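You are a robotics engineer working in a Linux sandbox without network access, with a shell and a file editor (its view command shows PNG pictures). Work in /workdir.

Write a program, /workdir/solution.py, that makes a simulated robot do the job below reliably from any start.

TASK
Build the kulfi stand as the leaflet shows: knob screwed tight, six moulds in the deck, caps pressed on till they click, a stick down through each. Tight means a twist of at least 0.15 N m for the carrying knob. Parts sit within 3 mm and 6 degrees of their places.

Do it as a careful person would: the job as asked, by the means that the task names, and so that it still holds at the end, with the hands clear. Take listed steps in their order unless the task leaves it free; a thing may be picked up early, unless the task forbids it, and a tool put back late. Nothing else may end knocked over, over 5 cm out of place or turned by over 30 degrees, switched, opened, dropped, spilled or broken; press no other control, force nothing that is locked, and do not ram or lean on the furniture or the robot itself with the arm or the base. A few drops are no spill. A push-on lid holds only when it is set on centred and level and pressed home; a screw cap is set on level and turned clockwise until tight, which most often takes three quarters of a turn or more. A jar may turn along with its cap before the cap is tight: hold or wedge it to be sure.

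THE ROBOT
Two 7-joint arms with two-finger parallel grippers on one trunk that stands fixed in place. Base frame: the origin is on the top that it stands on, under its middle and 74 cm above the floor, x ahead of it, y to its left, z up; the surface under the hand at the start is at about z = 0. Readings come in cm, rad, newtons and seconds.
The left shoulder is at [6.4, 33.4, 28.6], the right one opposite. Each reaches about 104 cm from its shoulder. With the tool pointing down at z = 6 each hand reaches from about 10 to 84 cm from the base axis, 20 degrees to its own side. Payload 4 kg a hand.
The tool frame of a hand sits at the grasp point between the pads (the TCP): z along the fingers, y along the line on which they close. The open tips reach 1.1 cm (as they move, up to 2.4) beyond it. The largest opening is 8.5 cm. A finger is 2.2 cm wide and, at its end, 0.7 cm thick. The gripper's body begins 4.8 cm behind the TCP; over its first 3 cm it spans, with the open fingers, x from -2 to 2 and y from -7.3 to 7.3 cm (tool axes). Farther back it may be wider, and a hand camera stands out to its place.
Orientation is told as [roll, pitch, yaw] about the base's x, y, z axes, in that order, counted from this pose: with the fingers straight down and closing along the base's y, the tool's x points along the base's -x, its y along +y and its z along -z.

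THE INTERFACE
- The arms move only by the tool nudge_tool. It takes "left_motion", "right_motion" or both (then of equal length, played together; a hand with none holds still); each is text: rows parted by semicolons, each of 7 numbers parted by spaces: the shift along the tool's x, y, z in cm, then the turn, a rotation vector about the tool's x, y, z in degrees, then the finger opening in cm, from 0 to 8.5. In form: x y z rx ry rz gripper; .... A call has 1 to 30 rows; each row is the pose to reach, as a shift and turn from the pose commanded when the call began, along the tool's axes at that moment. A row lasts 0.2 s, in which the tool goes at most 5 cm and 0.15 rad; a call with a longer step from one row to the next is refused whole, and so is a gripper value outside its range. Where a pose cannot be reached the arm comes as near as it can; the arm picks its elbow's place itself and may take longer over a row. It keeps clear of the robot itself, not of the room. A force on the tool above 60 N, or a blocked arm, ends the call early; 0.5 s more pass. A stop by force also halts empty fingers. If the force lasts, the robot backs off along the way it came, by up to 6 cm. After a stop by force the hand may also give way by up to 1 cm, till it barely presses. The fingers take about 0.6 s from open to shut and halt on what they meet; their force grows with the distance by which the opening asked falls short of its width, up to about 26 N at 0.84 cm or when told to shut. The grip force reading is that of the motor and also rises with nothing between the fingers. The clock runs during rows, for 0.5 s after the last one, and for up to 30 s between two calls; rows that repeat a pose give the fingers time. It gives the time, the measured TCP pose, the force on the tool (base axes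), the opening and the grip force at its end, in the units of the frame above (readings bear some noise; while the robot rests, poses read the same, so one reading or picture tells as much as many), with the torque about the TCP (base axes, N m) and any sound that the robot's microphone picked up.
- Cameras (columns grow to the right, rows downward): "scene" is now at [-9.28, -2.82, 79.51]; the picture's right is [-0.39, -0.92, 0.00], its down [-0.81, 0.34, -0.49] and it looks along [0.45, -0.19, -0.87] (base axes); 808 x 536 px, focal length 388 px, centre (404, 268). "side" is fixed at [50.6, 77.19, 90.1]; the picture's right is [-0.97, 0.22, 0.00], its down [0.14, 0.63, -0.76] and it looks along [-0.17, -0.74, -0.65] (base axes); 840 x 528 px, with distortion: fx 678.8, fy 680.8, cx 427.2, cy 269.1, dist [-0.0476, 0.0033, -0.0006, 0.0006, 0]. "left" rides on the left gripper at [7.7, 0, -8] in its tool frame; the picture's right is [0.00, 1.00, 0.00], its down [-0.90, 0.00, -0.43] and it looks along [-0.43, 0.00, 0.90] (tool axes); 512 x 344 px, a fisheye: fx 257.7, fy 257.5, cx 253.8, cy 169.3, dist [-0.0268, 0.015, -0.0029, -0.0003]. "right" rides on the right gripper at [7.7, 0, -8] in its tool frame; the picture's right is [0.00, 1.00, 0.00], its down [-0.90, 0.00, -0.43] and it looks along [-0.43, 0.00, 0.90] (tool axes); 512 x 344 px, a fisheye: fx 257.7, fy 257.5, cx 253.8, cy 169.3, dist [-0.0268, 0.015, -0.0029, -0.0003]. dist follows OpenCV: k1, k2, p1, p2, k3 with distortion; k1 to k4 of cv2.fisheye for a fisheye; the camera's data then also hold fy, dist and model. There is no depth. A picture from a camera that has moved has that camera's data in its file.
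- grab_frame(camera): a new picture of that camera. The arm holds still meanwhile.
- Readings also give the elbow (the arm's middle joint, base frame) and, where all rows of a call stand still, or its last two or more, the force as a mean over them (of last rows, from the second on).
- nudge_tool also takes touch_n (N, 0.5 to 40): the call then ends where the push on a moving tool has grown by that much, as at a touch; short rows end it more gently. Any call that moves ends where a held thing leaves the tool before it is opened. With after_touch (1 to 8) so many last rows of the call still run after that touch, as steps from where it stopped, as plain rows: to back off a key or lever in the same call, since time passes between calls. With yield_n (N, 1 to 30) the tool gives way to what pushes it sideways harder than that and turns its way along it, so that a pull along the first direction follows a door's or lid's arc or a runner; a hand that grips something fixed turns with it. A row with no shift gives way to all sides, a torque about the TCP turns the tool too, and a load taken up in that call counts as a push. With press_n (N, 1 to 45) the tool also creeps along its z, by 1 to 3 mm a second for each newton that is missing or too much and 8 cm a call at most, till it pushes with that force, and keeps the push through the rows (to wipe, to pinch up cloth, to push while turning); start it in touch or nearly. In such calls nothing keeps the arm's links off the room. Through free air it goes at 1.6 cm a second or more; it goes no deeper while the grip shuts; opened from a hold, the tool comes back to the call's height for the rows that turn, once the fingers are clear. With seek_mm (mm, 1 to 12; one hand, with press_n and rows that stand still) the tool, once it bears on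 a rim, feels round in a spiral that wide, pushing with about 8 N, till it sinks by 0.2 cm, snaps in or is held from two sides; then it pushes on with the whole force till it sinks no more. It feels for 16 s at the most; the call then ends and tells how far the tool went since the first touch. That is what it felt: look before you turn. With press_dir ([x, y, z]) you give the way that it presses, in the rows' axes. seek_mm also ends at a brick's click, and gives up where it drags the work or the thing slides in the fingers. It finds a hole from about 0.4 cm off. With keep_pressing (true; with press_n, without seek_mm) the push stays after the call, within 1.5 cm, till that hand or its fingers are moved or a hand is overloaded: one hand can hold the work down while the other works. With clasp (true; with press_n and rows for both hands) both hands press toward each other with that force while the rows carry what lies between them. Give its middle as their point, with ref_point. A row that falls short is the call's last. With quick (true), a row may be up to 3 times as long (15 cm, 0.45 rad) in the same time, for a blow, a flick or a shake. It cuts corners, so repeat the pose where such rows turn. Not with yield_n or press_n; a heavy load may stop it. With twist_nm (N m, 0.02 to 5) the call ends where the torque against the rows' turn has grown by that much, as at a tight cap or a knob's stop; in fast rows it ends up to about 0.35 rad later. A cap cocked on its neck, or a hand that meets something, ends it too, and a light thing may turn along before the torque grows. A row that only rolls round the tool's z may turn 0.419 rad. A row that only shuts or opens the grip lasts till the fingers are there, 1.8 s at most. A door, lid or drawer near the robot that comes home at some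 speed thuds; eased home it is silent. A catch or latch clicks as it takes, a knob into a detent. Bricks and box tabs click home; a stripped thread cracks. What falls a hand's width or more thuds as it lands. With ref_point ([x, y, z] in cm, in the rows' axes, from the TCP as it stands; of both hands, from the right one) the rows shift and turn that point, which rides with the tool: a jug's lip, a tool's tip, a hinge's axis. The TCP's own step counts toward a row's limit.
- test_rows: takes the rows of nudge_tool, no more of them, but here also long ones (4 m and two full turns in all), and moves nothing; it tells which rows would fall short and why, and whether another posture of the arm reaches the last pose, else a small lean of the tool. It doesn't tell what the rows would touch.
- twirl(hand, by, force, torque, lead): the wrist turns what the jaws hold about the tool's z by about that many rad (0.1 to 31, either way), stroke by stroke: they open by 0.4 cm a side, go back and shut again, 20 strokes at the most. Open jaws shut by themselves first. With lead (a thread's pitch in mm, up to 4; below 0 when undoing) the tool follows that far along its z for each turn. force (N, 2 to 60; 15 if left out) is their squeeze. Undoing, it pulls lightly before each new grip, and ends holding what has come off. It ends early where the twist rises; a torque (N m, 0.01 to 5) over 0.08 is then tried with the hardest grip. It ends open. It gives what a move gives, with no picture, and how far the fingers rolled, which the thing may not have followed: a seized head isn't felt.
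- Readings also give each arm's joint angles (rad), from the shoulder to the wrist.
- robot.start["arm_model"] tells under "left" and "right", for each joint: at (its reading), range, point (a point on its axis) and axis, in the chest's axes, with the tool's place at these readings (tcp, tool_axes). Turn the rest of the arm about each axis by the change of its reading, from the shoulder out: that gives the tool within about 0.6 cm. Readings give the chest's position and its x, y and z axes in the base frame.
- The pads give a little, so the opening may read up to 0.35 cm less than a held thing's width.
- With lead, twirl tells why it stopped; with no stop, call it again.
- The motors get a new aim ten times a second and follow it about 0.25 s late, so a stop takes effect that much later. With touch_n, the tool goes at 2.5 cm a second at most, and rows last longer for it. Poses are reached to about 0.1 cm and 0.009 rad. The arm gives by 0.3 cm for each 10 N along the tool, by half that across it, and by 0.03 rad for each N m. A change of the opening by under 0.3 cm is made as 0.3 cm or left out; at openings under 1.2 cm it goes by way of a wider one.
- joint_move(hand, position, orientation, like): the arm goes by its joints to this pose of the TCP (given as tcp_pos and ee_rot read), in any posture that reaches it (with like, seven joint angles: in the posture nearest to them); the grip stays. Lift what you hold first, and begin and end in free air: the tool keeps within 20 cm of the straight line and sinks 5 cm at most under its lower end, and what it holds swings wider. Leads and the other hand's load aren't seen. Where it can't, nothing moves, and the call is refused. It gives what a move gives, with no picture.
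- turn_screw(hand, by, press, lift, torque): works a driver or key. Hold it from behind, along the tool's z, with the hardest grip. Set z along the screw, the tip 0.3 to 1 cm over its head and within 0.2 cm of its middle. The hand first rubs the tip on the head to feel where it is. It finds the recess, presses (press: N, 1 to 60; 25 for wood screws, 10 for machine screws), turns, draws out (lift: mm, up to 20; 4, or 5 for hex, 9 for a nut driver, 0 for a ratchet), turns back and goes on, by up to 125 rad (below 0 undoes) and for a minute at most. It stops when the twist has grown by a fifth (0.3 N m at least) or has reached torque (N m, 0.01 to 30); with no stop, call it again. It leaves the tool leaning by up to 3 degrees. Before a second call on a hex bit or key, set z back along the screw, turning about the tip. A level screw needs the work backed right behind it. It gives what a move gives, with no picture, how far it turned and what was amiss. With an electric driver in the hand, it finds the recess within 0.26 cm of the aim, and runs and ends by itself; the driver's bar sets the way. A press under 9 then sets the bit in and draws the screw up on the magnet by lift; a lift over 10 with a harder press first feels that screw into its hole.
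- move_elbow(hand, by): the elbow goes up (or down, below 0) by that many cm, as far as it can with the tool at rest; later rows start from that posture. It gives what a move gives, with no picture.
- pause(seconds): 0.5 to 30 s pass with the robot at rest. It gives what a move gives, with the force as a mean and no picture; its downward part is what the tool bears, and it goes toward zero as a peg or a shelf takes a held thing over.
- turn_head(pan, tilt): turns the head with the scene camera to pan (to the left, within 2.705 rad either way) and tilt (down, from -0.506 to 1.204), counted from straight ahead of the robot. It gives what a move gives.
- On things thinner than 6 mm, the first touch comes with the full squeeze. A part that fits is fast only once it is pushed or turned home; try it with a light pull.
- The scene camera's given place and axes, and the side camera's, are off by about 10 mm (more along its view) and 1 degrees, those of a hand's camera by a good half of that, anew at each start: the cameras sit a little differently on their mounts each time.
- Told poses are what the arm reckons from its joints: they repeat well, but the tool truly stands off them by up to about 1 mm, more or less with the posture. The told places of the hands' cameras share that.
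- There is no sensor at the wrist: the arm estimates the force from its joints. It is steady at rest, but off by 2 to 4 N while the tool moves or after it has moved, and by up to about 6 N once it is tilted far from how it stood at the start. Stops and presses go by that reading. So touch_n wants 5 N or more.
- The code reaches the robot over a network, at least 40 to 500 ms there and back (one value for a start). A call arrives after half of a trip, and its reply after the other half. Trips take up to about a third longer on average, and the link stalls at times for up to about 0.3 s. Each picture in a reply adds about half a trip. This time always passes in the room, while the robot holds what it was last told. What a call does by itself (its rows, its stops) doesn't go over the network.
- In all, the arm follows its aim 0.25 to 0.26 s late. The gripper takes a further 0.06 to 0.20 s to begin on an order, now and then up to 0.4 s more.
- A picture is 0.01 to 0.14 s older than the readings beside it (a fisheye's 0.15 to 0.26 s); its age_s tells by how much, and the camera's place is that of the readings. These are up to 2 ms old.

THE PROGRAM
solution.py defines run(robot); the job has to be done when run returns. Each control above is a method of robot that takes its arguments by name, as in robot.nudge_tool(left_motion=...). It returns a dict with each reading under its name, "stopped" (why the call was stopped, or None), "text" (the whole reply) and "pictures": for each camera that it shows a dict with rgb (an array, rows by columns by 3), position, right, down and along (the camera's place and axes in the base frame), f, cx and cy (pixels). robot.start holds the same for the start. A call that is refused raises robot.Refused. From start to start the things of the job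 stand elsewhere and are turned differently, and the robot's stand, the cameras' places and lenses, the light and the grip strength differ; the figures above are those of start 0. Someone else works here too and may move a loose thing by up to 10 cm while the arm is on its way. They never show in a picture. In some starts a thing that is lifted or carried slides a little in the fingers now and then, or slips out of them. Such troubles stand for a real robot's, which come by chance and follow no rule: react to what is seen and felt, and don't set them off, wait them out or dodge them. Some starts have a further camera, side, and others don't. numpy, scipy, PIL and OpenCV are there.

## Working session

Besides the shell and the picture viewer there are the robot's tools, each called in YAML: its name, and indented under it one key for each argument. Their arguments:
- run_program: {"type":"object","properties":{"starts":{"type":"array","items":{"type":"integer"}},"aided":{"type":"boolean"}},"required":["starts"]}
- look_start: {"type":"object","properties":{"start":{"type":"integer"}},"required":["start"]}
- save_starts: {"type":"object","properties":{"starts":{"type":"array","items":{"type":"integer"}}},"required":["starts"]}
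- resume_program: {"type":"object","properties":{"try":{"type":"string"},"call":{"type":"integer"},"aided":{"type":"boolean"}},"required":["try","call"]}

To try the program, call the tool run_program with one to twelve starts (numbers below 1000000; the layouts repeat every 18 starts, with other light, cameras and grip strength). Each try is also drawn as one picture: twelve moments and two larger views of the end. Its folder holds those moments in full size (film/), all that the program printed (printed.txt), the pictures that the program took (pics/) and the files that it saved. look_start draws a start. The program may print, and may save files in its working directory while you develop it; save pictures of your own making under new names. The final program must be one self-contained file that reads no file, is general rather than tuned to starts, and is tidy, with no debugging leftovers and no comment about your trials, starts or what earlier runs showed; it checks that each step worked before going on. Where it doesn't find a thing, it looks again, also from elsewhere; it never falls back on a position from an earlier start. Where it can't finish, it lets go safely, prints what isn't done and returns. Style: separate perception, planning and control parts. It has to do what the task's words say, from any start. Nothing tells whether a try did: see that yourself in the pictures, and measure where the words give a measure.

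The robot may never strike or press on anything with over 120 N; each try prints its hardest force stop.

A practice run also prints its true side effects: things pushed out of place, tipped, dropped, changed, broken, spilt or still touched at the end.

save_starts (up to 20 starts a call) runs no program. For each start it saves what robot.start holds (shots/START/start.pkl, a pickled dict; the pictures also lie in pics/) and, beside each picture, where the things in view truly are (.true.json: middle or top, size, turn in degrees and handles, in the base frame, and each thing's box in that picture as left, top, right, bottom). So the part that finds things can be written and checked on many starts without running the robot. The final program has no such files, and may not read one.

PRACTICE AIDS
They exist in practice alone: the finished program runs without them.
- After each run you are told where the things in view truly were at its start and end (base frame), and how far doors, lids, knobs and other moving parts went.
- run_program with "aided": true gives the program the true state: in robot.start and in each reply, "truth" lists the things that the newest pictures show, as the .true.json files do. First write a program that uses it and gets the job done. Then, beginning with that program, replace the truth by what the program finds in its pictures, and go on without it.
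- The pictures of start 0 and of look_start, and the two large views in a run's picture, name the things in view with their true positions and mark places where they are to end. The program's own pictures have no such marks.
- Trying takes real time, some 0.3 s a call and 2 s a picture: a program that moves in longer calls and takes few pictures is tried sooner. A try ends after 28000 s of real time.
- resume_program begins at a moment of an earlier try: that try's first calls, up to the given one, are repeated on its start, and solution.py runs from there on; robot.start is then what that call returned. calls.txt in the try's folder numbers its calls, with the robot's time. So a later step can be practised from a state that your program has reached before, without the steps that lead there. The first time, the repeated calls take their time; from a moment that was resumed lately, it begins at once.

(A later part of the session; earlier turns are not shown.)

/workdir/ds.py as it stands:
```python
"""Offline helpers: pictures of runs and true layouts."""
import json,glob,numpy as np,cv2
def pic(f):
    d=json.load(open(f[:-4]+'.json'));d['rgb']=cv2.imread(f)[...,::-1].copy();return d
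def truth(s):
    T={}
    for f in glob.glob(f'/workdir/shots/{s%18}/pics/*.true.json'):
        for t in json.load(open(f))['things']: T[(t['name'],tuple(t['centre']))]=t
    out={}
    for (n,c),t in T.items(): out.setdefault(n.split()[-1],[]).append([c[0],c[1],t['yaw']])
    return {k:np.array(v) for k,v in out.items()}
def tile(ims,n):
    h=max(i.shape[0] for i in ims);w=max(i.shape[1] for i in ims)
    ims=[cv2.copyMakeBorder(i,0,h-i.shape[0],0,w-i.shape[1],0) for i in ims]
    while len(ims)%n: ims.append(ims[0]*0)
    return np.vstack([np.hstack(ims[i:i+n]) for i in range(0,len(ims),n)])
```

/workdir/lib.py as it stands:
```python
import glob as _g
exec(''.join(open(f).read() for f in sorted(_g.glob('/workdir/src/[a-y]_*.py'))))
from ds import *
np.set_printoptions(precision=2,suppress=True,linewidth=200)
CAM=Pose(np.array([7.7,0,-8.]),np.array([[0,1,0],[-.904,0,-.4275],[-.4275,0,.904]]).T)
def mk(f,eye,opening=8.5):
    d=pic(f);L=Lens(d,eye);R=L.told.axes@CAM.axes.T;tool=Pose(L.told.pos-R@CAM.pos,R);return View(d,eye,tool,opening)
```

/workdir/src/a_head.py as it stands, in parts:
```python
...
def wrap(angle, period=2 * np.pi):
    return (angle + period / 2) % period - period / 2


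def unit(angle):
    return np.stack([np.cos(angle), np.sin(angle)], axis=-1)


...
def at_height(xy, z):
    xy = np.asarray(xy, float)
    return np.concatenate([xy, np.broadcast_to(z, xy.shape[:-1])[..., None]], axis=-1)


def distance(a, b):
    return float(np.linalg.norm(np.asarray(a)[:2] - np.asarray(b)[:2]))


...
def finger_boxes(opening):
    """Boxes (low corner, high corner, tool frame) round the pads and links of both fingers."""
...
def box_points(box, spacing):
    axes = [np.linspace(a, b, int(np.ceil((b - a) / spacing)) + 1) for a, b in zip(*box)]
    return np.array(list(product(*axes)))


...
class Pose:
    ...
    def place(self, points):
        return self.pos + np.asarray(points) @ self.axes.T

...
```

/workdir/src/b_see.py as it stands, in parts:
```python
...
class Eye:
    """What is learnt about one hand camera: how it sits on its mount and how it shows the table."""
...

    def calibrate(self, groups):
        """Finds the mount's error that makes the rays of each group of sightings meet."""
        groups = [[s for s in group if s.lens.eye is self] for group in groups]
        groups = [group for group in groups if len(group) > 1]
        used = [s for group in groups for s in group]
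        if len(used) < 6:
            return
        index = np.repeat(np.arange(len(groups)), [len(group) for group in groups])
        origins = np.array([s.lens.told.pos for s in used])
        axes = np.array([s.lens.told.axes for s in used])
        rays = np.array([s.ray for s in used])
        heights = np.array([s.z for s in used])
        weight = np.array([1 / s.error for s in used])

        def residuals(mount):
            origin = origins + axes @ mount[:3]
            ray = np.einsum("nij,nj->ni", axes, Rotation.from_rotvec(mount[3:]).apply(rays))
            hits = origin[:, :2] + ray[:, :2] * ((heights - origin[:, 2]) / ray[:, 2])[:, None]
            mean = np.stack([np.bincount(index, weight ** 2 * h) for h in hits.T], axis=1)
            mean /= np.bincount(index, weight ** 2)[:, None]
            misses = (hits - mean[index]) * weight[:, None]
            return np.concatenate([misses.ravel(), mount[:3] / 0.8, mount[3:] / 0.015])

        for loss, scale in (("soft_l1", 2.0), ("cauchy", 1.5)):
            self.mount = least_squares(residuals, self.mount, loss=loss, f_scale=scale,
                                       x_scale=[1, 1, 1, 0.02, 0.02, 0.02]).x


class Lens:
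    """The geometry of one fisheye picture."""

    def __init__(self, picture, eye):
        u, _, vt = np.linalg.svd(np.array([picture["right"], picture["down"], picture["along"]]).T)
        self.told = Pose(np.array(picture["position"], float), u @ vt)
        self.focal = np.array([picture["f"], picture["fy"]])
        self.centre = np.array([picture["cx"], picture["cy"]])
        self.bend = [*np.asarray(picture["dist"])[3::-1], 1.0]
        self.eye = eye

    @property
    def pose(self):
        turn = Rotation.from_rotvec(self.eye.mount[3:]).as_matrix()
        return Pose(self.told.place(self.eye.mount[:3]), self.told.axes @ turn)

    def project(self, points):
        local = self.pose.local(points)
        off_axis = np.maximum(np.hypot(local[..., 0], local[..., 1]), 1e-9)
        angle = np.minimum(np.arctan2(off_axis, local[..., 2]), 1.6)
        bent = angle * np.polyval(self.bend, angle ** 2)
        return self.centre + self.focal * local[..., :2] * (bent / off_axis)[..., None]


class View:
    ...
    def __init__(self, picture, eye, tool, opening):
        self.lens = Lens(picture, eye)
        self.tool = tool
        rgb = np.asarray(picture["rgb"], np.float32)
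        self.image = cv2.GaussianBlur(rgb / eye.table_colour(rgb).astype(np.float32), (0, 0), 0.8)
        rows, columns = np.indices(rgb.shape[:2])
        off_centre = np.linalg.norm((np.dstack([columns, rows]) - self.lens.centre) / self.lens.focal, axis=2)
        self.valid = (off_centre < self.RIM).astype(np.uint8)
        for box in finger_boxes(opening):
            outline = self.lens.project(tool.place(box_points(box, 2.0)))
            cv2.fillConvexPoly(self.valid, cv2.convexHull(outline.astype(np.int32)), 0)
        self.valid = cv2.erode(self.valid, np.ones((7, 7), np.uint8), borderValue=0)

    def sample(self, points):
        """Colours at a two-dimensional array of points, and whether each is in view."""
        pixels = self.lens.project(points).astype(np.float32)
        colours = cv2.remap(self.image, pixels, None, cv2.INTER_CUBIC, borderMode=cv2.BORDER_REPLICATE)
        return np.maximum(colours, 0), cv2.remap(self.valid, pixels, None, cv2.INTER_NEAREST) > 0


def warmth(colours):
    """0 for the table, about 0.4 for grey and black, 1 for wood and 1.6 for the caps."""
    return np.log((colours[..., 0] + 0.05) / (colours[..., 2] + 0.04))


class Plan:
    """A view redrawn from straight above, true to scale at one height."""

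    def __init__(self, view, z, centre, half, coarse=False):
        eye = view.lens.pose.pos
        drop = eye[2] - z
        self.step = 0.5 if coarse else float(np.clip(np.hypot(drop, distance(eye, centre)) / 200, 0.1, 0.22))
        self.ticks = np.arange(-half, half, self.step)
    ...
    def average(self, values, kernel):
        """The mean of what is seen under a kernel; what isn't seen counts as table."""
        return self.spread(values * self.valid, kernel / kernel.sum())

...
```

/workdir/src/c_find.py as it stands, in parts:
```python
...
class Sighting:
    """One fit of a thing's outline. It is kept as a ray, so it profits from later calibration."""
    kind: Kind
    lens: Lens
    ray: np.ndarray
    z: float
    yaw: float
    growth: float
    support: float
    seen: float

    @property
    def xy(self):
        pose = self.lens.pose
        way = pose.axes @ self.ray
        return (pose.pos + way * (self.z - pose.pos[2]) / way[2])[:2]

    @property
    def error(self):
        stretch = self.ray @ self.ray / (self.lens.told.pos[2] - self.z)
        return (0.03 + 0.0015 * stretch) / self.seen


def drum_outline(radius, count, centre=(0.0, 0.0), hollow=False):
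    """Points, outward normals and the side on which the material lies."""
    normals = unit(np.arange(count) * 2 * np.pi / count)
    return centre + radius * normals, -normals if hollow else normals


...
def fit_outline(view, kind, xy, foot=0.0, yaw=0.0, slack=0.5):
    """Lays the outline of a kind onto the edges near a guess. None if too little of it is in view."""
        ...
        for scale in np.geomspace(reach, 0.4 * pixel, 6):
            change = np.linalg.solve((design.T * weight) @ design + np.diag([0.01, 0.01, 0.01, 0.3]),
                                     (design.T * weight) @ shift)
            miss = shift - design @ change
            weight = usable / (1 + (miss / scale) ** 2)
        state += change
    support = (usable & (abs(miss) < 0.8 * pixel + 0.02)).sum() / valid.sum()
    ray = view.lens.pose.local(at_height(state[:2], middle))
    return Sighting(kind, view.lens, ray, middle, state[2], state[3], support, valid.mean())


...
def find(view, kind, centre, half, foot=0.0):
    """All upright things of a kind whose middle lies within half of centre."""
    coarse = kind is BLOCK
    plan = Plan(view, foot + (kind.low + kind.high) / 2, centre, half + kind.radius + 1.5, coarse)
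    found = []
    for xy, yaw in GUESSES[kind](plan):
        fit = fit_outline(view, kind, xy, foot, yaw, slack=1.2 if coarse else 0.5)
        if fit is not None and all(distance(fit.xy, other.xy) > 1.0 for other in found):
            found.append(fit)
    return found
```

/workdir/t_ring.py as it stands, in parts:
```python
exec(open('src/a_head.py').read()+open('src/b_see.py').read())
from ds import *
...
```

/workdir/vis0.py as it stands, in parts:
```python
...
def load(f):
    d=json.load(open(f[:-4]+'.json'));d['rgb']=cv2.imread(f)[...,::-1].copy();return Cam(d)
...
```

View /workdir/v/a.png

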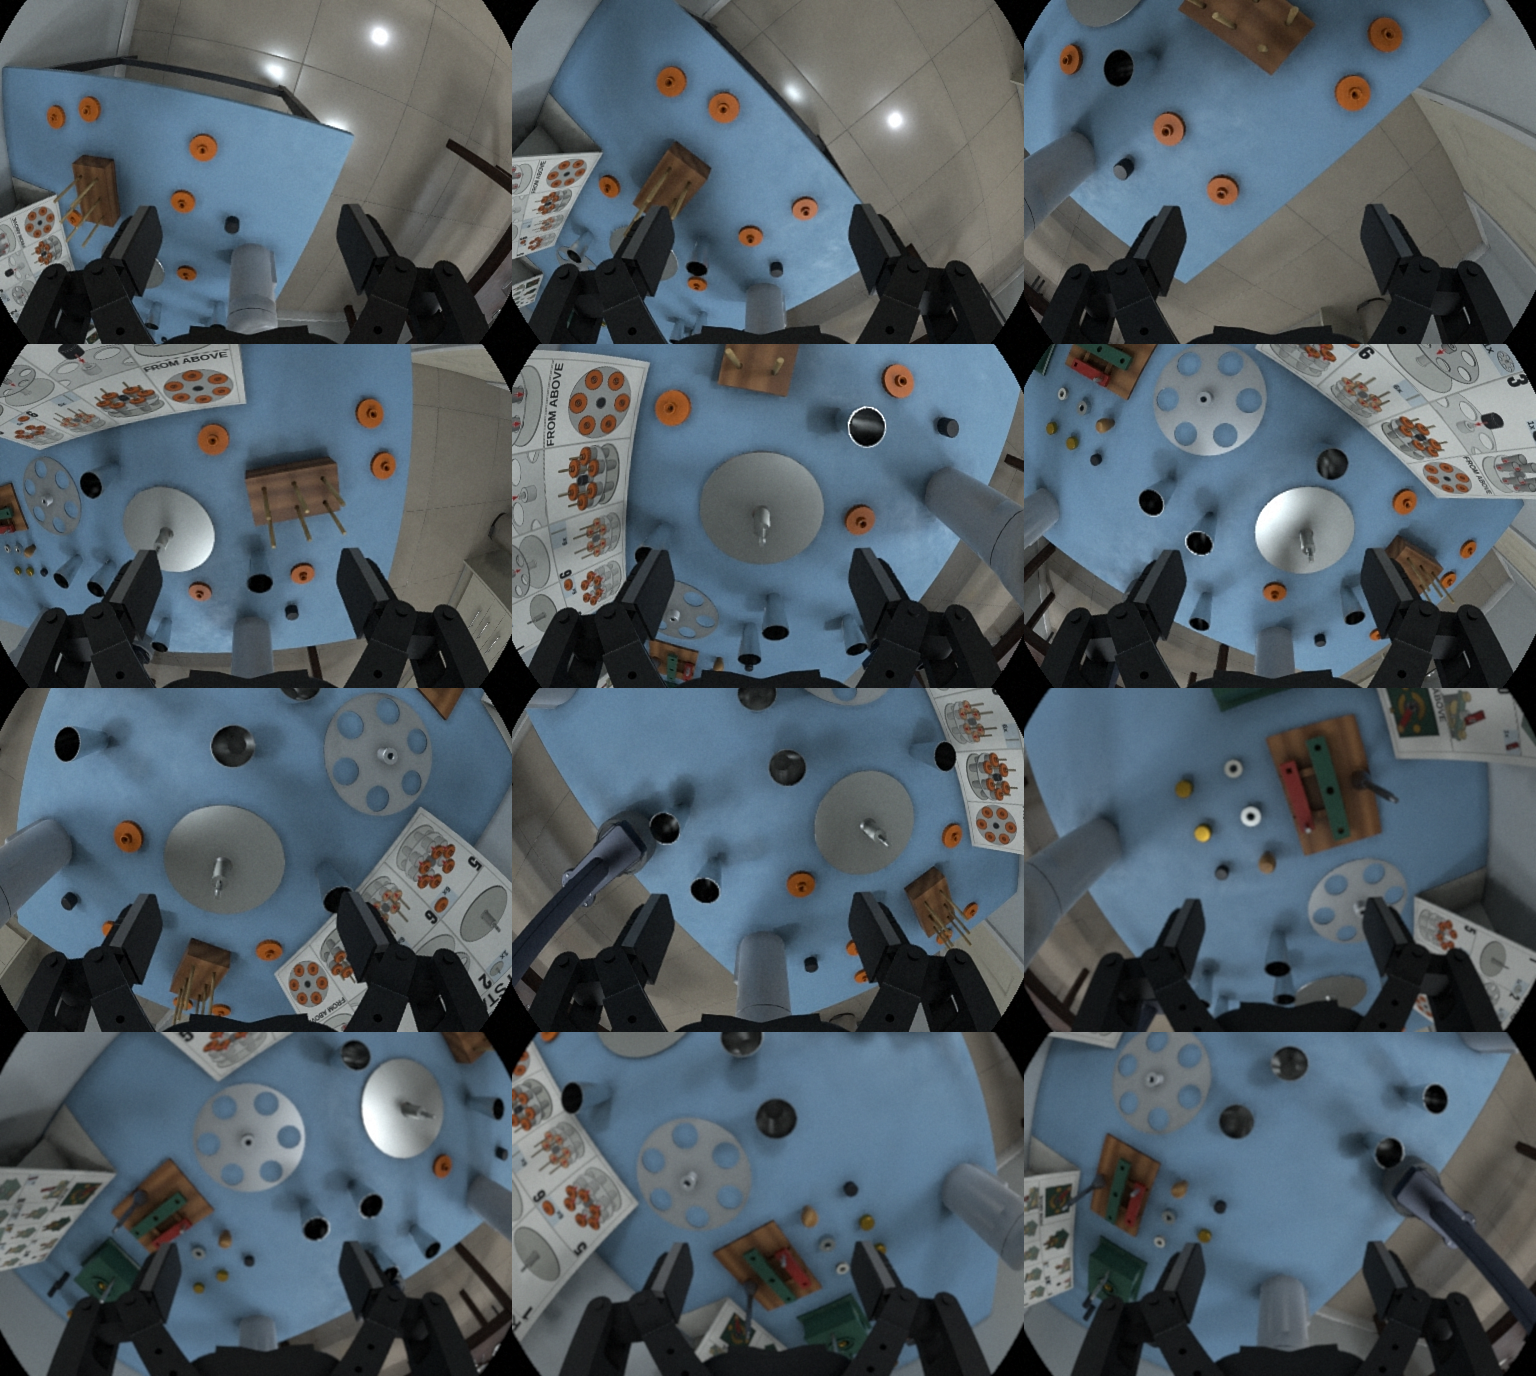

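```bash
cd /workdir && python -c "
from ds import *
import pickle
np.set_printoptions(precision=2,suppress=True,linewidth=200)
for s in range(18):
    T=truth(s);d=pickle.load(open(f'shots/{s}/start.pkl','rb'))
    print(s,'yaw base',T['base'][0,2],'deck',T['deck'][0,2],d['chest position'],d['left_tcp_pos'],d['right_tcp_pos'],np.array(d['arm_model']['right']['point'][:2]).ravel())
print(d['arm_model']['right']['range']);print(d.keys())
"; grep -h -i "base\|deck" runs/006_start0/printed.txt | tail -5 | cut -c1-250
```

```text
0 yaw base -90.0 deck -91.0 [0.02, 0.0, 28.58] [45.45, -6.95, 37.29] [39.06, -48.7, 31.56] [  6.   -33.   -12.83   6.07 -33.53   0.  ]
1 yaw base -89.0 deck -91.0 [0.01, 0.0, 28.58] [45.65, -5.56, 37.32] [40.64, -59.55, 30.31] [  6.   -33.   -12.83   5.77 -33.49   0.  ]
2 yaw base -1.0 deck 94.0 [0.01, 0.01, 28.58] [49.29, 30.79, 29.68] [44.42, -11.92, 27.5] [  6.   -33.   -12.83   6.04 -33.54   0.  ]
3 yaw base -88.0 deck -91.0 [0.01, 0.0, 28.58] [45.68, -4.97, 37.33] [44.8, -43.77, 35.18] [  6.   -33.   -12.83   6.25 -33.48   0.  ]
4 yaw base 166.0 deck -92.0 [0.0, 0.0, 28.58] [45.54, -6.45, 37.39] [36.93, -55.7, 34.17] [  6.   -33.   -12.83   5.84 -33.51   0.  ]
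5 yaw base 173.0 deck -93.0 [-0.02, 0.01, 28.57] [45.55, -6.17, 37.37] [43.45, -61.52, 26.98] [  6.   -33.   -12.83   5.75 -33.48   0.  ]
6 yaw base -88.0 deck -93.0 [0.0, 0.0, 28.59] [45.13, 8.88, 26.3] [46.44, -28.17, 34.73] [  6.   -33.   -12.83   5.66 -33.41   0.  ]
7 yaw base -97.0 deck -90.0 [-0.01, 0.0, 28.56] [54.1, -5.16, 28.7] [42.44, -45.52, 33.24] [  6.   -33.   -12.83   6.23 -33.49   0.  ]
8 yaw base -91.0 deck -97.0 [-0.01, -0.0, 28.57] [45.97, -0.65, 37.31] [42.19, -57.35, 26.7] [  6.   -33.   -12.83   5.86 -33.52   0.  ]
9 yaw base -86.0 deck -89.0 [-0.0, 0.01, 28.58] [45.78, 4.37, 37.27] [44.48, -40.64, 33.98] [  6.   -33.   -12.83   6.36 -33.4    0.  ]
10 yaw base -170.0 deck -97.0 [0.01, -0.01, 28.58] [45.84, -3.68, 37.23] [41.86, -62.55, 29.99] [  6.   -33.   -12.83   5.73 -33.47   0.  ]
11 yaw base -87.0 deck -94.0 [-0.0, 0.01, 28.58] [45.61, -5.84, 37.27] [46.48, -59.14, 26.37] [  6.   -33.   -12.83   5.83 -33.51   0.  ]
12 yaw base -90.0 deck -88.0 [0.0, -0.01, 28.58] [36.96, -6.99, 37.3] [39.83, -56.58, 31.78] [  6.   -33.   -12.83   5.85 -33.52   0.  ]
13 yaw base -90.0 deck -93.0 [0.0, -0.02, 28.57] [45.9, -3.0, 37.38] [17.3, -66.08, 30.94] [  6.   -33.   -12.83   5.61 -33.37   0.  ]
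14 yaw base -82.0 deck -62.0 [-0.0, -0.01, 28.59] [45.66, -5.35, 37.29] [42.91, -45.67, 36.06] [  6.   -33.   -12.83   6.29 -33.45   0.  ]
15 yaw base -90.0 deck -90.0 [-0.0, -0.0, 28.57] [45.97, 0.87, 36.81] [42.34, -51.24, 32.14] [  6.   -33.   -12.83   6.   -33.54   0.  ]
16 yaw base 95.0 deck -92.0 [0.01, -0.01, 28.56] [45.37, -7.59, 37.47] [41.37, -47.16, 34.88] [  6.   -33.   -12.83   6.18 -33.51   0.  ]
17 yaw base 12.0 deck -95.0 [-0.02, -0.0, 28.59] [42.31, 18.06, 35.2] [42.99, -16.31, 28.21] [  6.   -33.   -12.83   5.93 -33.53   0.  ]
[[-3.05433, 3.05433], [-2.19911, 2.19911], [-3.05433, 3.05433], [0.03491, 2.53073], [-3.05433, 3.05433], [-2.04204, 2.04204], [-3.05433, 3.05433]]
dict_keys(['stopped', 'text', 'time', 'left_tcp_pos', 'left_ee_rot', 'left_force', 'left_moment', 'left_width', 'left_grasp_force', 'left_joint angles', 'left_elbow', 'right_tcp_pos', 'right_ee_rot', 'right_force', 'right_moment', 'right_width', 'right_grasp_force', 'right_joint angles', 'right_elbow', 'chest position', 'chest axes', 'head pan, tilt', 'pictures', 'arm_model'])
     T {'name': 'six-hole deck', 'centre': [37.8, -23.0, 6.5], 'yaw': -91.0, 'tilt': 0, 'foot_top_z': [5.4, 7.6]}
     T {'name': 'kulfi stand base', 'centre': [37.8, -23.0, 4.4], 'yaw': -90.0, 'tilt': 0, 'foot_top_z': [0.0, 8.8]}
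     T {'name': 'six-hole deck', 'centre': [37.8, -23.0, 6.5], 'yaw': -92.0, 'tilt': 0, 'foot_top_z': [5.4, 7.6]}
     T {'name': 'kulfi stand base', 'centre': [37.8, -23.0, 4.4], 'yaw': -90.0, 'tilt': 0, 'foot_top_z': [0.0, 8.8]}
     T {'name': 'six-hole deck', 'centre': [37.8, -23.0, 6.5], 'yaw': -92.0, 'tilt': 0, 'foot_top_z': [5.4, 7.6]}
```

```bash
cd /workdir && cat > t_cal.py <<'EOF'
from lib import *
import time,pickle,sys
KINDS=(BASE,DECK,KNOB,MOULD,CAP,BLOCK)
def cluster(S,apart=1.8):
    G=[]
    for s in sorted(S,key=lambda s:s.error):
        for g in G:
            if g[0].kind is s.kind and distance(g[0].xy,s.xy)<apart: g.append(s);break
        else: G.append([s])
    return G
out=[]
for s in range(1,13):
    T=truth(s);T['block']=T['stick'].mean(0)[None]
    for h in HANDS:
        eye=Eye();fs=sorted(glob.glob(f'runs/011_start{s}/pics/*{h}.png'))[1:]
        if len(fs)<8: continue
        V=[mk(f,eye) for f in fs]
        S=[f for v in V for k in KINDS for f in find(v,k,v.lens.pose.pos[:2]-unit(v.tool.heading)*12,32) if f.support>.75 and f.seen>.55]
        G=cluster(S);eye.calibrate(G)
        G=[g for g in G if len(g)>1]
        # refit
        G2=[]
        for g in G:
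            w=np.array([1/f.error**2 for f in g]);xy=w@np.array([f.xy for f in g])/w.sum()
            g2=[fit_outline(v,g[0].kind,xy,0,g[0].yaw,.3) for v in V if distance(v.lens.pose.pos,xy)<1.2*v.lens.pose.pos[2]]
            G2.append([f for f in g2 if f and f.support>.7 and f.seen>.55])
        G2=[g for g in G2 if len(g)>1]
        eye.calibrate(G2)
        E=[]
        for g in G2:
            k=g[0].kind;w=np.array([1/f.error**2 for f in g]);xy=w@np.array([f.xy for f in g])/w.sum()
            p=min(T[k.name],key=lambda p:distance(p,xy))
            if distance(p,xy)<1.5:
                E.append((k.name,xy-p[:2]))
                for f in g:
                    e=f.lens.pose.pos;u=(p[:2]-e[:2]);r=np.linalg.norm(u);u/=r
                    out.append((s,h[0],k.name,(f.xy-p[:2])@u,(f.xy-xy)@u,r/(e[2]-f.z),f.growth,f.support,f.error,np.linalg.norm(f.xy-xy),np.linalg.norm(at_height(xy,f.z)-e)))
        d=np.array([np.linalg.norm(e) for k,e in E])
        print(s,h,'n',len(S),len(G2),'mount',eye.mount[:3],np.degrees(eye.mount[3:]),'err med %.2f max %.2f'%(np.median(d),d.max()),'mean',np.mean([e for k,e in E],0))
pickle.dump(out,open('v/cal.pkl','wb'))
for k in KINDS:
    A=np.array([o[3:] for o in out if o[2]==k.name])
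    print(k.name,len(A),'radial vs truth %.3f+-%.3f'%(A[:,0].mean(),A[:,0].std()),'slope',np.polyfit(A[:,2],A[:,0],1),'growth',np.percentile(A[:,3],[5,50,95]),'g vs range',np.polyfit(A[:,7]/258,A[:,3],1),'supp',np.percentile(A[:,4],[5,50]),'dev/err',np.percentile(A[:,6]/A[:,5],[50,90,99]))
EOF
time python t_cal.py
```

```text
1 right n 59 16 mount [ 0.28  0.46 -0.04] [-0.73  0.58  0.36] err med 0.09 max 0.15 mean [ 0.02 -0.09]
1 left n 13 2 mount [0. 0. 0.] [0. 0. 0.] err med 0.72 max 1.38 mean [-0.38  0.59]
2 right n 50 11 mount [-0.08 -0.5   0.02] [-0.31  0.29 -0.83] err med 0.10 max 0.26 mean [0.09 0.03]
2 left n 38 10 mount [ 0.3   0.04 -0.92] [-0.3  -0.4   0.11] err med 0.09 max 0.11 mean [ 0.08 -0.  ]
3 right n 56 11 mount [ 0.61 -0.02 -1.08] [-0.15  0.06 -0.1 ] err med 0.26 max 0.37 mean [-0.05 -0.21]
3 left n 26 7 mount [0.19 0.01 0.17] [-0.07 -0.63  0.14] err med 0.07 max 0.12 mean [ 0.04 -0.04]
4 right n 64 15 mount [ 0.25 -0.05  0.4 ] [-0.03  0.41 -0.16] err med 0.05 max 0.09 mean [-0.03 -0.01]
4 left n 24 6 mount [-0.06 -0.18 -0.01] [-0.   -0.34 -0.25] err med 0.17 max 0.25 mean [-0.03 -0.15]
5 right n 59 14 mount [-0.07  0.05  1.49] [-0.29  0.04  0.47] err med 0.09 max 0.18 mean [ 0.05 -0.03]
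5 left n 10 2 mount [0. 0. 0.] [0. 0. 0.] err med 0.45 max 0.47 mean [ 0.32 -0.3 ]
6 right n 49 11 mount [-0.55  0.24  1.05] [ 0.1   0.11 -0.01] err med 0.10 max 0.12 mean [-0.04  0.05]
6 left n 34 8 mount [-0.56  0.08 -0.39] [-0.74  0.16 -0.32] err med 0.11 max 0.16 mean [-0.04  0.04]
7 right n 64 15 mount [-0.05  0.21 -0.69] [0.23 0.71 0.23] err med 0.13 max 0.18 mean [-0.02  0.09]
7 left n 21 5 mount [ 0.43  0.23 -0.69] [-0.11 -0.2  -0.12] err med 0.07 max 0.15 mean [0.08 0.  ]
8 right n 56 14 mount [-0.01  0.05  0.39] [ 0.31 -0.56 -0.49] err med 0.05 max 0.10 mean [-0.05  0.  ]
8 left n 16 3 mount [-0.14 -0.19  0.56] [-0.52 -0.18 -0.19] err med 0.10 max 0.15 mean [-0.08 -0.07]
9 right n 61 13 mount [ 0.11 -0.12  0.33] [-0.17  0.36 -0.37] err med 0.07 max 0.14 mean [0.06 0.  ]
9 left n 37 9 mount [-0.28  0.02 -0.57] [ 0.5  -0.03 -0.09] err med 0.07 max 0.11 mean [0.06 0.02]
10 right n 63 15 mount [ 0.53  0.3  -0.88] [ 0.13 -0.34 -0.  ] err med 0.09 max 0.26 mean [ 0.03 -0.04]
11 right n 60 14 mount [-0.16  0.05 -0.45] [-0.87  0.2  -0.48] err med 0.03 max 0.15 mean [0.01 0.01]
11 left n 17 5 mount [-0.03  0.04  0.48] [ 0.02 -0.21 -0.08] err med 0.14 max 0.21 mean [-0.09 -0.08]
12 right n 69 16 mount [-0.22  0.18  0.4 ] [-0.16  0.21  0.29] err med 0.12 max 0.22 mean [-0.02  0.11]
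12 left n 8 1 mount [0. 0. 0.] [0. 0. 0.] err med 0.50 max 0.50 mean [-0.11  0.49]
base 79 radial vs truth 0.022+-0.118 slope [ 0.1  -0.04] growth [-0.25 -0.15 -0.08] g vs range [-0.73 -0.03] supp [0.77 0.97] dev/err [0.65 1.19 1.94]
deck 54 radial vs truth 0.076+-0.152 slope [ 0.26 -0.1 ] growth [-0.15 -0.1  -0.02] g vs range [-0.89  0.07] supp [0.77 0.86] dev/err [0.65 1.67 3.61]
knob 49 radial vs truth -0.034+-0.113 slope [-0.03 -0.01] growth [-0.3  -0.17 -0.06] g vs range [-2.23  0.22] supp [0.85 0.99] dev/err [0.63 1.18 3.02]
mould 350 radial vs truth -0.050+-0.178 slope [-0.02 -0.04] growth [-0.25 -0.13 -0.05] g vs range [-0.97  0.  ] supp [0.92 1.  ] dev/err [0.5  1.18 6.77]
cap 65 radial vs truth 0.027+-0.121 slope [ 0.07 -0.02] growth [-0.22 -0.14 -0.07] g vs range [-1.04  0.05] supp [0.94 1.  ] dev/err [0.49 1.04 2.24]
block 55 radial vs truth 0.120+-0.128 slope [0.13 0.04] growth [0.02 0.08 0.14] g vs range [ 0.48 -0.  ] supp [0.77 0.87] dev/err [1.12 1.61 2.2 ]
real	1m41.856s
user	1m41.686s
sys	0m2.065s
```

```bash
cd /workdir && python - <<'EOF'
import re
s=open('src/b_see.py').read()
a=s.index('    def calibrate(self, groups):');b=s.index('class Lens:')
s=s[:a]+'''    def calibrate(self, groups):
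        """Finds the mount's error that makes the rays of each group of sightings meet."""
        groups = [g for g in groups if len(g) > 1 and any(s.lens.eye is self for s in g)]
        if not groups:
            return
        used = [s for group in groups for s in group]
        index = np.repeat(np.arange(len(groups)), [len(group) for group in groups])
        own = np.array([s.lens.eye is self for s in used])
        origins = np.array([s.lens.told.pos for s in used])
        axes = np.array([s.lens.told.axes for s in used])
        rays = np.array([s.ray for s in used])
        heights = np.array([s.z for s in used])
        places = np.array([s.xy for s in used])
        weight = 1 / (np.array([s.error for s in used]) + np.where(own, 0.0, 0.4))

        def residuals(mount):
            origin = origins + axes @ mount[:3]
            ray = np.einsum("nij,nj->ni", axes, Rotation.from_rotvec(mount[3:]).apply(rays))
            hits = origin[:, :2] + ray[:, :2] * ((heights - origin[:, 2]) / ray[:, 2])[:, None]
            hits = np.where(own[:, None], hits, places)
            mean = np.stack([np.bincount(index, weight ** 2 * h) for h in hits.T], axis=1)
            mean /= np.bincount(index, weight ** 2)[:, None]
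            misses = (hits - mean[index]) * weight[:, None]
            return np.concatenate([misses.ravel(), mount[:3] / 0.8, mount[3:] / 0.015])

        for loss, scale in (("soft_l1", 2.0), ("cauchy", 1.5)):
            self.mount = least_squares(residuals, self.mount, loss=loss, f_scale=scale,
                                       x_scale=[1, 1, 1, 0.02, 0.02, 0.02]).x


'''+s[b:]
s=s.replace('''        for box in finger_boxes(opening):
            outline = self.lens.project(tool.place(box_points(box, 2.0)))
            cv2.fillConvexPoly(self.valid, cv2.convexHull(outline.astype(np.int32)), 0)
        self.valid = cv2.erode(self.valid, np.ones((7, 7), np.uint8), borderValue=0)
''','''        self.valid = cv2.erode(self.valid, np.ones((7, 7), np.uint8), borderValue=0)
        for box in finger_boxes(opening):
            self.hide(tool.place(box_points(box, 2.0)))

    def hide(self, points):
        """Leaves out the part of the picture that a convex body covers."""
        hull = cv2.convexHull(self.lens.project(points).astype(np.int32))
        cv2.fillConvexPoly(self.valid, hull, 0)
        cv2.polylines(self.valid, [hull], True, 0, 6)

    def covers(self, point):
        """Whether a point is in the picture and is seen steeply enough."""
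        eye = self.lens.pose.pos
        return distance(eye, point) < 1.3 * (eye[2] - point[2]) and self.sample(point[None, None])[1].item()

    @property
    def middle(self):
        """The middle of what the picture shows of the table."""
        eye = self.lens.pose.pos
        return eye[:2] - 0.3 * eye[2] * unit(self.tool.heading)
''')
open('src/b_see.py','w').write(s)
s=open('src/c_find.py').read()
s=s.replace('''    growth: float
    support: float
    seen: float
''','''    growth: float
    support: float
    seen: float
    pixel: float
''').replace('''        return (0.03 + 0.0015 * stretch) / self.seen
''','''        return (0.03 + 0.0015 * stretch) / self.seen

    @property
    def good(self):
        """The outline has the right size, give or take the blur, and lies on edges nearly all round."""
        least = 0.55 if self.kind is DECK else 0.72
        return self.support > least and -2.2 * self.pixel - 0.1 < self.growth < self.pixel + 0.1
''').replace("support, valid.mean())","support, valid.mean(), pixel)").replace('''        if fit is not None and all(distance(fit.xy, other.xy) > 1.0 for other in found):''','''        if fit and fit.good and fit.seen > 0.5 and all(distance(fit.xy, other.xy) > 1.0 for other in found):''').replace("    return Sighting(kind, view.lens, ray, middle, state[2], state[3], support, valid.mean(), pixel)","    return Sighting(kind, view.lens, ray, middle, state[2], state[3], support, valid.mean(), pixel)")
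open('src/c_find.py','w').write(s)
EOF
cat > src/d_scene.py <<'EOF'


@dataclass(eq=False)
class Thing:
    kind: Kind
    xy: np.ndarray
    yaw: float = 0.0
    foot: float = 0.0
    built: bool = False
    merit: float = 0.0

    @property
    def top(self):
        """The middle of the outline's upper edge."""
        return at_height(self.xy, self.foot + self.kind.high)

    def take(self, sightings):
        """Moves to where some sightings agree that it is."""
        weight = np.array([s.error for s in sightings]) ** -2
        self.xy = np.average([s.xy for s in sightings], axis=0, weights=weight)
        period = np.pi if self.kind is BLOCK else np.pi / 3
        self.yaw += np.average([wrap(s.yaw - self.yaw, period) for s in sightings], weights=weight)

    def seen_in(self, view, slack=0.4):
        """The sighting of this thing about where it is thought to be, or None."""
        fit = fit_outline(view, self.kind, self.xy, self.foot, self.yaw, slack)
        return fit if fit and fit.good and distance(fit.xy, self.xy) < 1.5 * slack else None


def grouped(sightings):
    groups = []
    for sighting in sorted(sightings, key=lambda s: s.error):
        near = [g for g in groups if g[0].kind is sighting.kind and distance(g[0].xy, sighting.xy) < 2.0]
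        if near:
            near[0].append(sighting)
        else:
            groups.append([sighting])
    return groups


def confirmed(group, views):
    """The thing that a group of sightings suggests, if most views that should show it do."""
    thing = Thing(group[0].kind, group[0].xy, group[0].yaw)
    thing.take(group)
    fits = [fit_outline(view, thing.kind, thing.xy, 0.0, thing.yaw, 0.4) for view in views if view.covers(thing.top)]
    fits = [fit for fit in fits if fit and fit.seen > 0.6]
    agreeing = [fit for fit in fits if fit.good and distance(fit.xy, thing.xy) < 3 * fit.error + 0.15]
    if len(agreeing) < max(2, 0.4 * len(fits)):
        return None, []
    thing.take(agreeing)
    thing.merit = sum(fit.support for fit in agreeing) / (len(fits) + 1)
    return thing, agreeing


class Ground:
    """Where bare table has been seen. Whatever else isn't a known part is taken to rise steeply."""

    CORNER, SHAPE = np.array([-15.0, -115.0]), (105, 200)

    def __init__(self, views, things):
        self.xy = self.CORNER + np.moveaxis(np.indices(self.SHAPE), 0, -1)
        votes, looks = np.zeros(self.SHAPE), np.zeros(self.SHAPE)
        for view in views:
            eye = view.lens.pose.pos
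            colours, valid = view.sample(at_height(self.xy, 0.0))
            valid &= np.linalg.norm(self.xy - eye[:2], axis=2) < 1.3 * eye[2]
            votes += valid & (warmth(colours) < 0.16) & (colours.mean(axis=2) > 0.3)
            looks += valid
        self.bare = votes > 0.2 * looks
        for thing in things:
            self.bare |= np.linalg.norm(self.xy - thing.xy, axis=2) < thing.kind.radius + 1.5
        self.bare = cv2.medianBlur(self.bare.astype(np.uint8), 3) > 0
        self.room = distance_transform_edt(self.bare)
        self.heights = np.minimum(2.5 * distance_transform_edt(~self.bare), 28.0)

    def height(self, xy):
        return map_coordinates(self.heights, (xy - self.CORNER).T, order=1, mode="nearest")
EOF
cat > t_map.py <<'EOF'
from lib import *
import time
KINDS=(BASE,DECK,KNOB,MOULD,CAP,BLOCK)
ims=[]
for s in range(1,13):
    t=time.time()
    T=truth(s);T['block']=T['stick'].mean(0)[None]
    eyes={h:Eye() for h in HANDS}
    V=[mk(f,eyes['right']) for f in sorted(glob.glob(f'runs/011_start{s}/pics/*right.png'))[1:]]
    V+=[mk(f,eyes['left']) for f in sorted(glob.glob(f'runs/011_start{s}/pics/*left.png'))[1:][3:]]
    S=[f for v in V for k in KINDS for f in find(v,k,v.middle,32)]
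    for i in range(2):
        G=grouped(S)
        for e in eyes.values(): e.calibrate(G)
    C=[confirmed(g,V) for g in grouped(S)];C=[c for c in C if c[0]]
    for e in eyes.values(): e.calibrate([c[1] for c in C])
    print(s,'%.1fs'%(time.time()-t),[(np.r_[e.mount[:3],np.degrees(e.mount[3:])]) for e in eyes.values()])
    for k in KINDS:
        L=sorted([c for c in C if c[0].kind is k],key=lambda c:-c[0].merit)
        txt=[]
        for th,g in L:
            th.take(g);d=min(distance(th.xy,p) for p in T[k.name])
            txt.append('%.2f/%d'%(th.merit,len(g))+(' (%.2f)'%d if d<1 else '' if k is CAP else ' BAD%s g%.2f'%(th.xy.round(),np.mean([f.growth for f in g]))))
        print('    ',k.name,len(L),', '.join(txt))
    g=Ground(V,[c[0] for c in C])
    im=cv2.cvtColor((255-g.heights*8).astype(np.uint8),cv2.COLOR_GRAY2BGR);im[g.bare]=(200,150,100)
    im=cv2.resize(im,None,fx=3,fy=3,interpolation=0)
    for th,_ in C:
        p=(th.xy-g.CORNER+.5)*3;cv2.circle(im,(int(p[1]),int(p[0])),int(th.kind.radius*3),(0,0,255),1)
    ims.append(im[::-1,::-1])
cv2.imwrite('v/a.png',tile(ims,3))
EOF
time python t_map.py
```

```text
1 6.9s [array([ 0.26,  0.47, -0.06, -0.71,  0.62,  0.37]), array([-0.09,  0.23, -2.33, -0.38, -0.5 ,  0.42])]
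     base 1 0.84/6 (0.18)
     deck 1 0.75/8 (0.08)
     knob 1 0.84/6 (0.25)
     mould 6 0.85/6 (0.07), 0.84/6 (0.12), 0.80/4 (0.16), 0.79/5 (0.09), 0.75/3 (0.11), 0.66/2 (0.04)
     cap 6 0.84/8, 0.84/6 (0.07), 0.82/5, 0.80/4, 0.80/4, 0.73/3
     block 1 0.69/3 (0.09)
2 6.7s [array([-0.09, -0.46, -0.01, -0.26,  0.29, -0.85]), array([ 0.28,  0.02, -0.88, -0.35, -0.39,  0.19])]
     base 1 0.83/9 (0.05)
     deck 1 0.71/5 (0.09)
     knob 1 0.84/6 (0.12)
     mould 6 0.83/5 (0.07), 0.82/5 (0.10), 0.80/4 (0.13), 0.80/4 (0.14), 0.79/5 (0.07), 0.62/2 (0.12)
     cap 6 0.89/8 (0.07), 0.84/6, 0.83/5, 0.82/7, 0.80/8, 0.75/6
     block 1 0.71/6 (0.09)
3 6.3s [array([ 0.69,  0.03, -1.11, -0.07, -0.05, -0.1 ]), array([ 0.25, -0.07,  0.18, -0.2 , -0.72,  0.15])]
     base 1 0.80/6 (0.15)
     deck 1 0.76/8 (0.19)
     knob 1 0.50/4 (0.15)
     mould 6 0.85/6 (0.07), 0.85/6 (0.22), 0.82/5 (0.14), 0.80/4 (0.21), 0.75/3 (0.22), 0.65/2 (0.17)
     cap 6 0.89/9 (0.16), 0.85/6, 0.85/7, 0.84/6, 0.81/5, 0.80/4
     block 1 0.76/7 (0.17)
4 6.3s [array([ 0.25, -0.04,  0.4 , -0.02,  0.4 , -0.14]), array([-0.06, -0.3 ,  0.14, -0.28, -0.34, -0.27])]
     base 2 0.80/6 (0.07), 0.69/5 BAD[48.  1.] g-0.14
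     deck 1 0.77/6 (0.06)
     knob 1 0.74/6 (0.03)
     mould 6 0.83/5 (0.07), 0.83/5 (0.07), 0.83/5 (0.05), 0.81/5 (0.07), 0.78/5 (0.09), 0.66/2 (0.05)
     cap 6 0.82/5, 0.80/8, 0.79/4, 0.79/4 (0.04), 0.77/4, 0.73/3
     block 1 0.72/4 (0.06)
5 6.3s [array([-0.07,  0.09,  1.49, -0.22,  0.04,  0.47]), array([ 0.27,  0.15,  0.4 , -0.31, -0.01, -0.24])]
     base 1 0.72/5 (0.10)
     deck 1 0.79/8 (0.10)
     knob 1 0.75/3 (0.25)
     mould 6 0.86/7 (0.06), 0.86/6 (0.05), 0.83/5 (0.09), 0.80/4 (0.10), 0.80/4 (0.15), 0.72/3 (0.02)
     cap 6 0.80/4, 0.76/4, 0.74/3 (0.15), 0.73/3, 0.62/5, 0.59/3
     block 0 
6 5.9s [array([-0.58,  0.26,  1.04,  0.11,  0.15,  0.02]), array([-0.51,  0.03, -0.37, -0.83,  0.09, -0.38])]
     base 1 0.81/9 (0.12)
     deck 1 0.78/6 (0.10)
     knob 1 0.84/7 (0.10)
     mould 6 0.86/6 (0.12), 0.83/5 (0.03), 0.80/5 (0.04), 0.67/2 (0.07), 0.67/2 (0.18), 0.63/2 (0.08)
     cap 6 0.89/9, 0.87/7, 0.83/5, 0.83/6, 0.82/5 (0.08), 0.79/4
     block 1 0.70/5 (0.04)
7 6.0s [array([-0.06,  0.21, -0.69,  0.23,  0.72,  0.24]), array([ 0.43,  0.23, -0.61, -0.13, -0.23,  0.03])]
     base 1 0.79/7 (0.14)
     deck 1 0.76/6 (0.05)
     knob 1 0.57/3 (0.13)
     mould 6 0.86/7 (0.12), 0.85/6 (0.03), 0.85/6 (0.11), 0.83/5 (0.08), 0.83/5 (0.10), 0.67/4 (0.04)
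     cap 6 0.82/7, 0.81/8, 0.80/4, 0.78/4 (0.18), 0.76/4, 0.72/3
     block 1 0.74/4 (0.17)
8 5.8s [array([ 0.02,  0.06,  0.39,  0.34, -0.62, -0.52]), array([-0.16, -0.2 ,  0.65, -0.53, -0.17, -0.2 ])]
     base 1 0.82/6 (0.08)
     deck 1 0.77/9 (0.09)
     knob 1 0.79/4 (0.04)
     mould 6 0.85/6 (0.06), 0.83/5 (0.04), 0.80/4 (0.06), 0.77/4 (0.04), 0.74/3 (0.13), 0.67/2 (0.10)
     cap 6 0.81/5 (0.05), 0.80/4, 0.78/4, 0.78/4, 0.78/4, 0.65/2
     block 1 0.74/4 (0.03)
9 5.9s [array([ 0.13, -0.12,  0.33, -0.17,  0.34, -0.37]), array([-0.27, -0.08, -0.55,  0.33, -0.06, -0.11])]
     base 1 0.81/8 (0.08)
     deck 1 0.72/5 (0.08)
     knob 1 0.83/7 (0.06)
     mould 6 0.87/7 (0.12), 0.86/6 (0.07), 0.84/6 (0.07), 0.83/5 (0.12), 0.80/4 (0.08), 0.78/4 (0.09)
     cap 6 0.88/8, 0.87/9, 0.87/7, 0.85/6 (0.06), 0.85/6, 0.84/6
     block 1 0.77/6 (0.03)
10 3.8s [array([ 0.5 ,  0.29, -0.87,  0.13, -0.3 ,  0.01]), array([0., 0., 0., 0., 0., 0.])]
     base 1 0.78/4 (0.03)
     deck 1 0.72/5 (0.07)
     knob 1 0.86/7 (0.10)
     mould 6 0.83/5 (0.06), 0.81/5 (0.10), 0.80/4 (0.06), 0.79/4 (0.10), 0.75/3 (0.05), 0.67/2 (0.12)
     cap 6 0.79/4 (0.16), 0.77/7, 0.75/3, 0.75/3, 0.75/4, 0.69/3
     block 1 0.69/4 (0.26)
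11 5.9s [array([-0.12,  0.07, -0.44, -0.85,  0.15, -0.49]), array([-0.13, -0.03,  0.7 , -0.05, -0.13, -0.19])]
     base 1 0.83/6 (0.03)
     deck 1 0.78/7 (0.06)
     knob 1 0.79/7 (0.16)
     mould 6 0.87/7 (0.02), 0.87/7 (0.00), 0.84/6 (0.03), 0.82/5 (0.05), 0.75/3 (0.02), 0.75/3 (0.12)
     cap 6 0.87/8, 0.85/8, 0.83/5, 0.83/5 (0.12), 0.80/4, 0.78/4
     block 1 0.55/3 (0.12)
12 6.8s [array([-0.22,  0.17,  0.4 , -0.19,  0.21,  0.3 ]), array([-0.02, -0.18, -0.77, -0.06, -0.32,  0.33])]
     base 1 0.74/5 (0.14)
     deck 1 0.80/8 (0.18)
     knob 1 0.79/4 (0.12)
     mould 6 0.86/6 (0.17), 0.85/6 (0.12), 0.83/5 (0.11), 0.83/5 (0.13), 0.82/5 (0.09), 0.80/4 (0.14)
     cap 6 0.82/5, 0.79/4, 0.77/4, 0.77/4, 0.75/3, 0.74/3 (0.02)
     block 1 0.71/4 (0.10)
real	1m13.525s
user	1m13.255s
sys	0m2.244s
```

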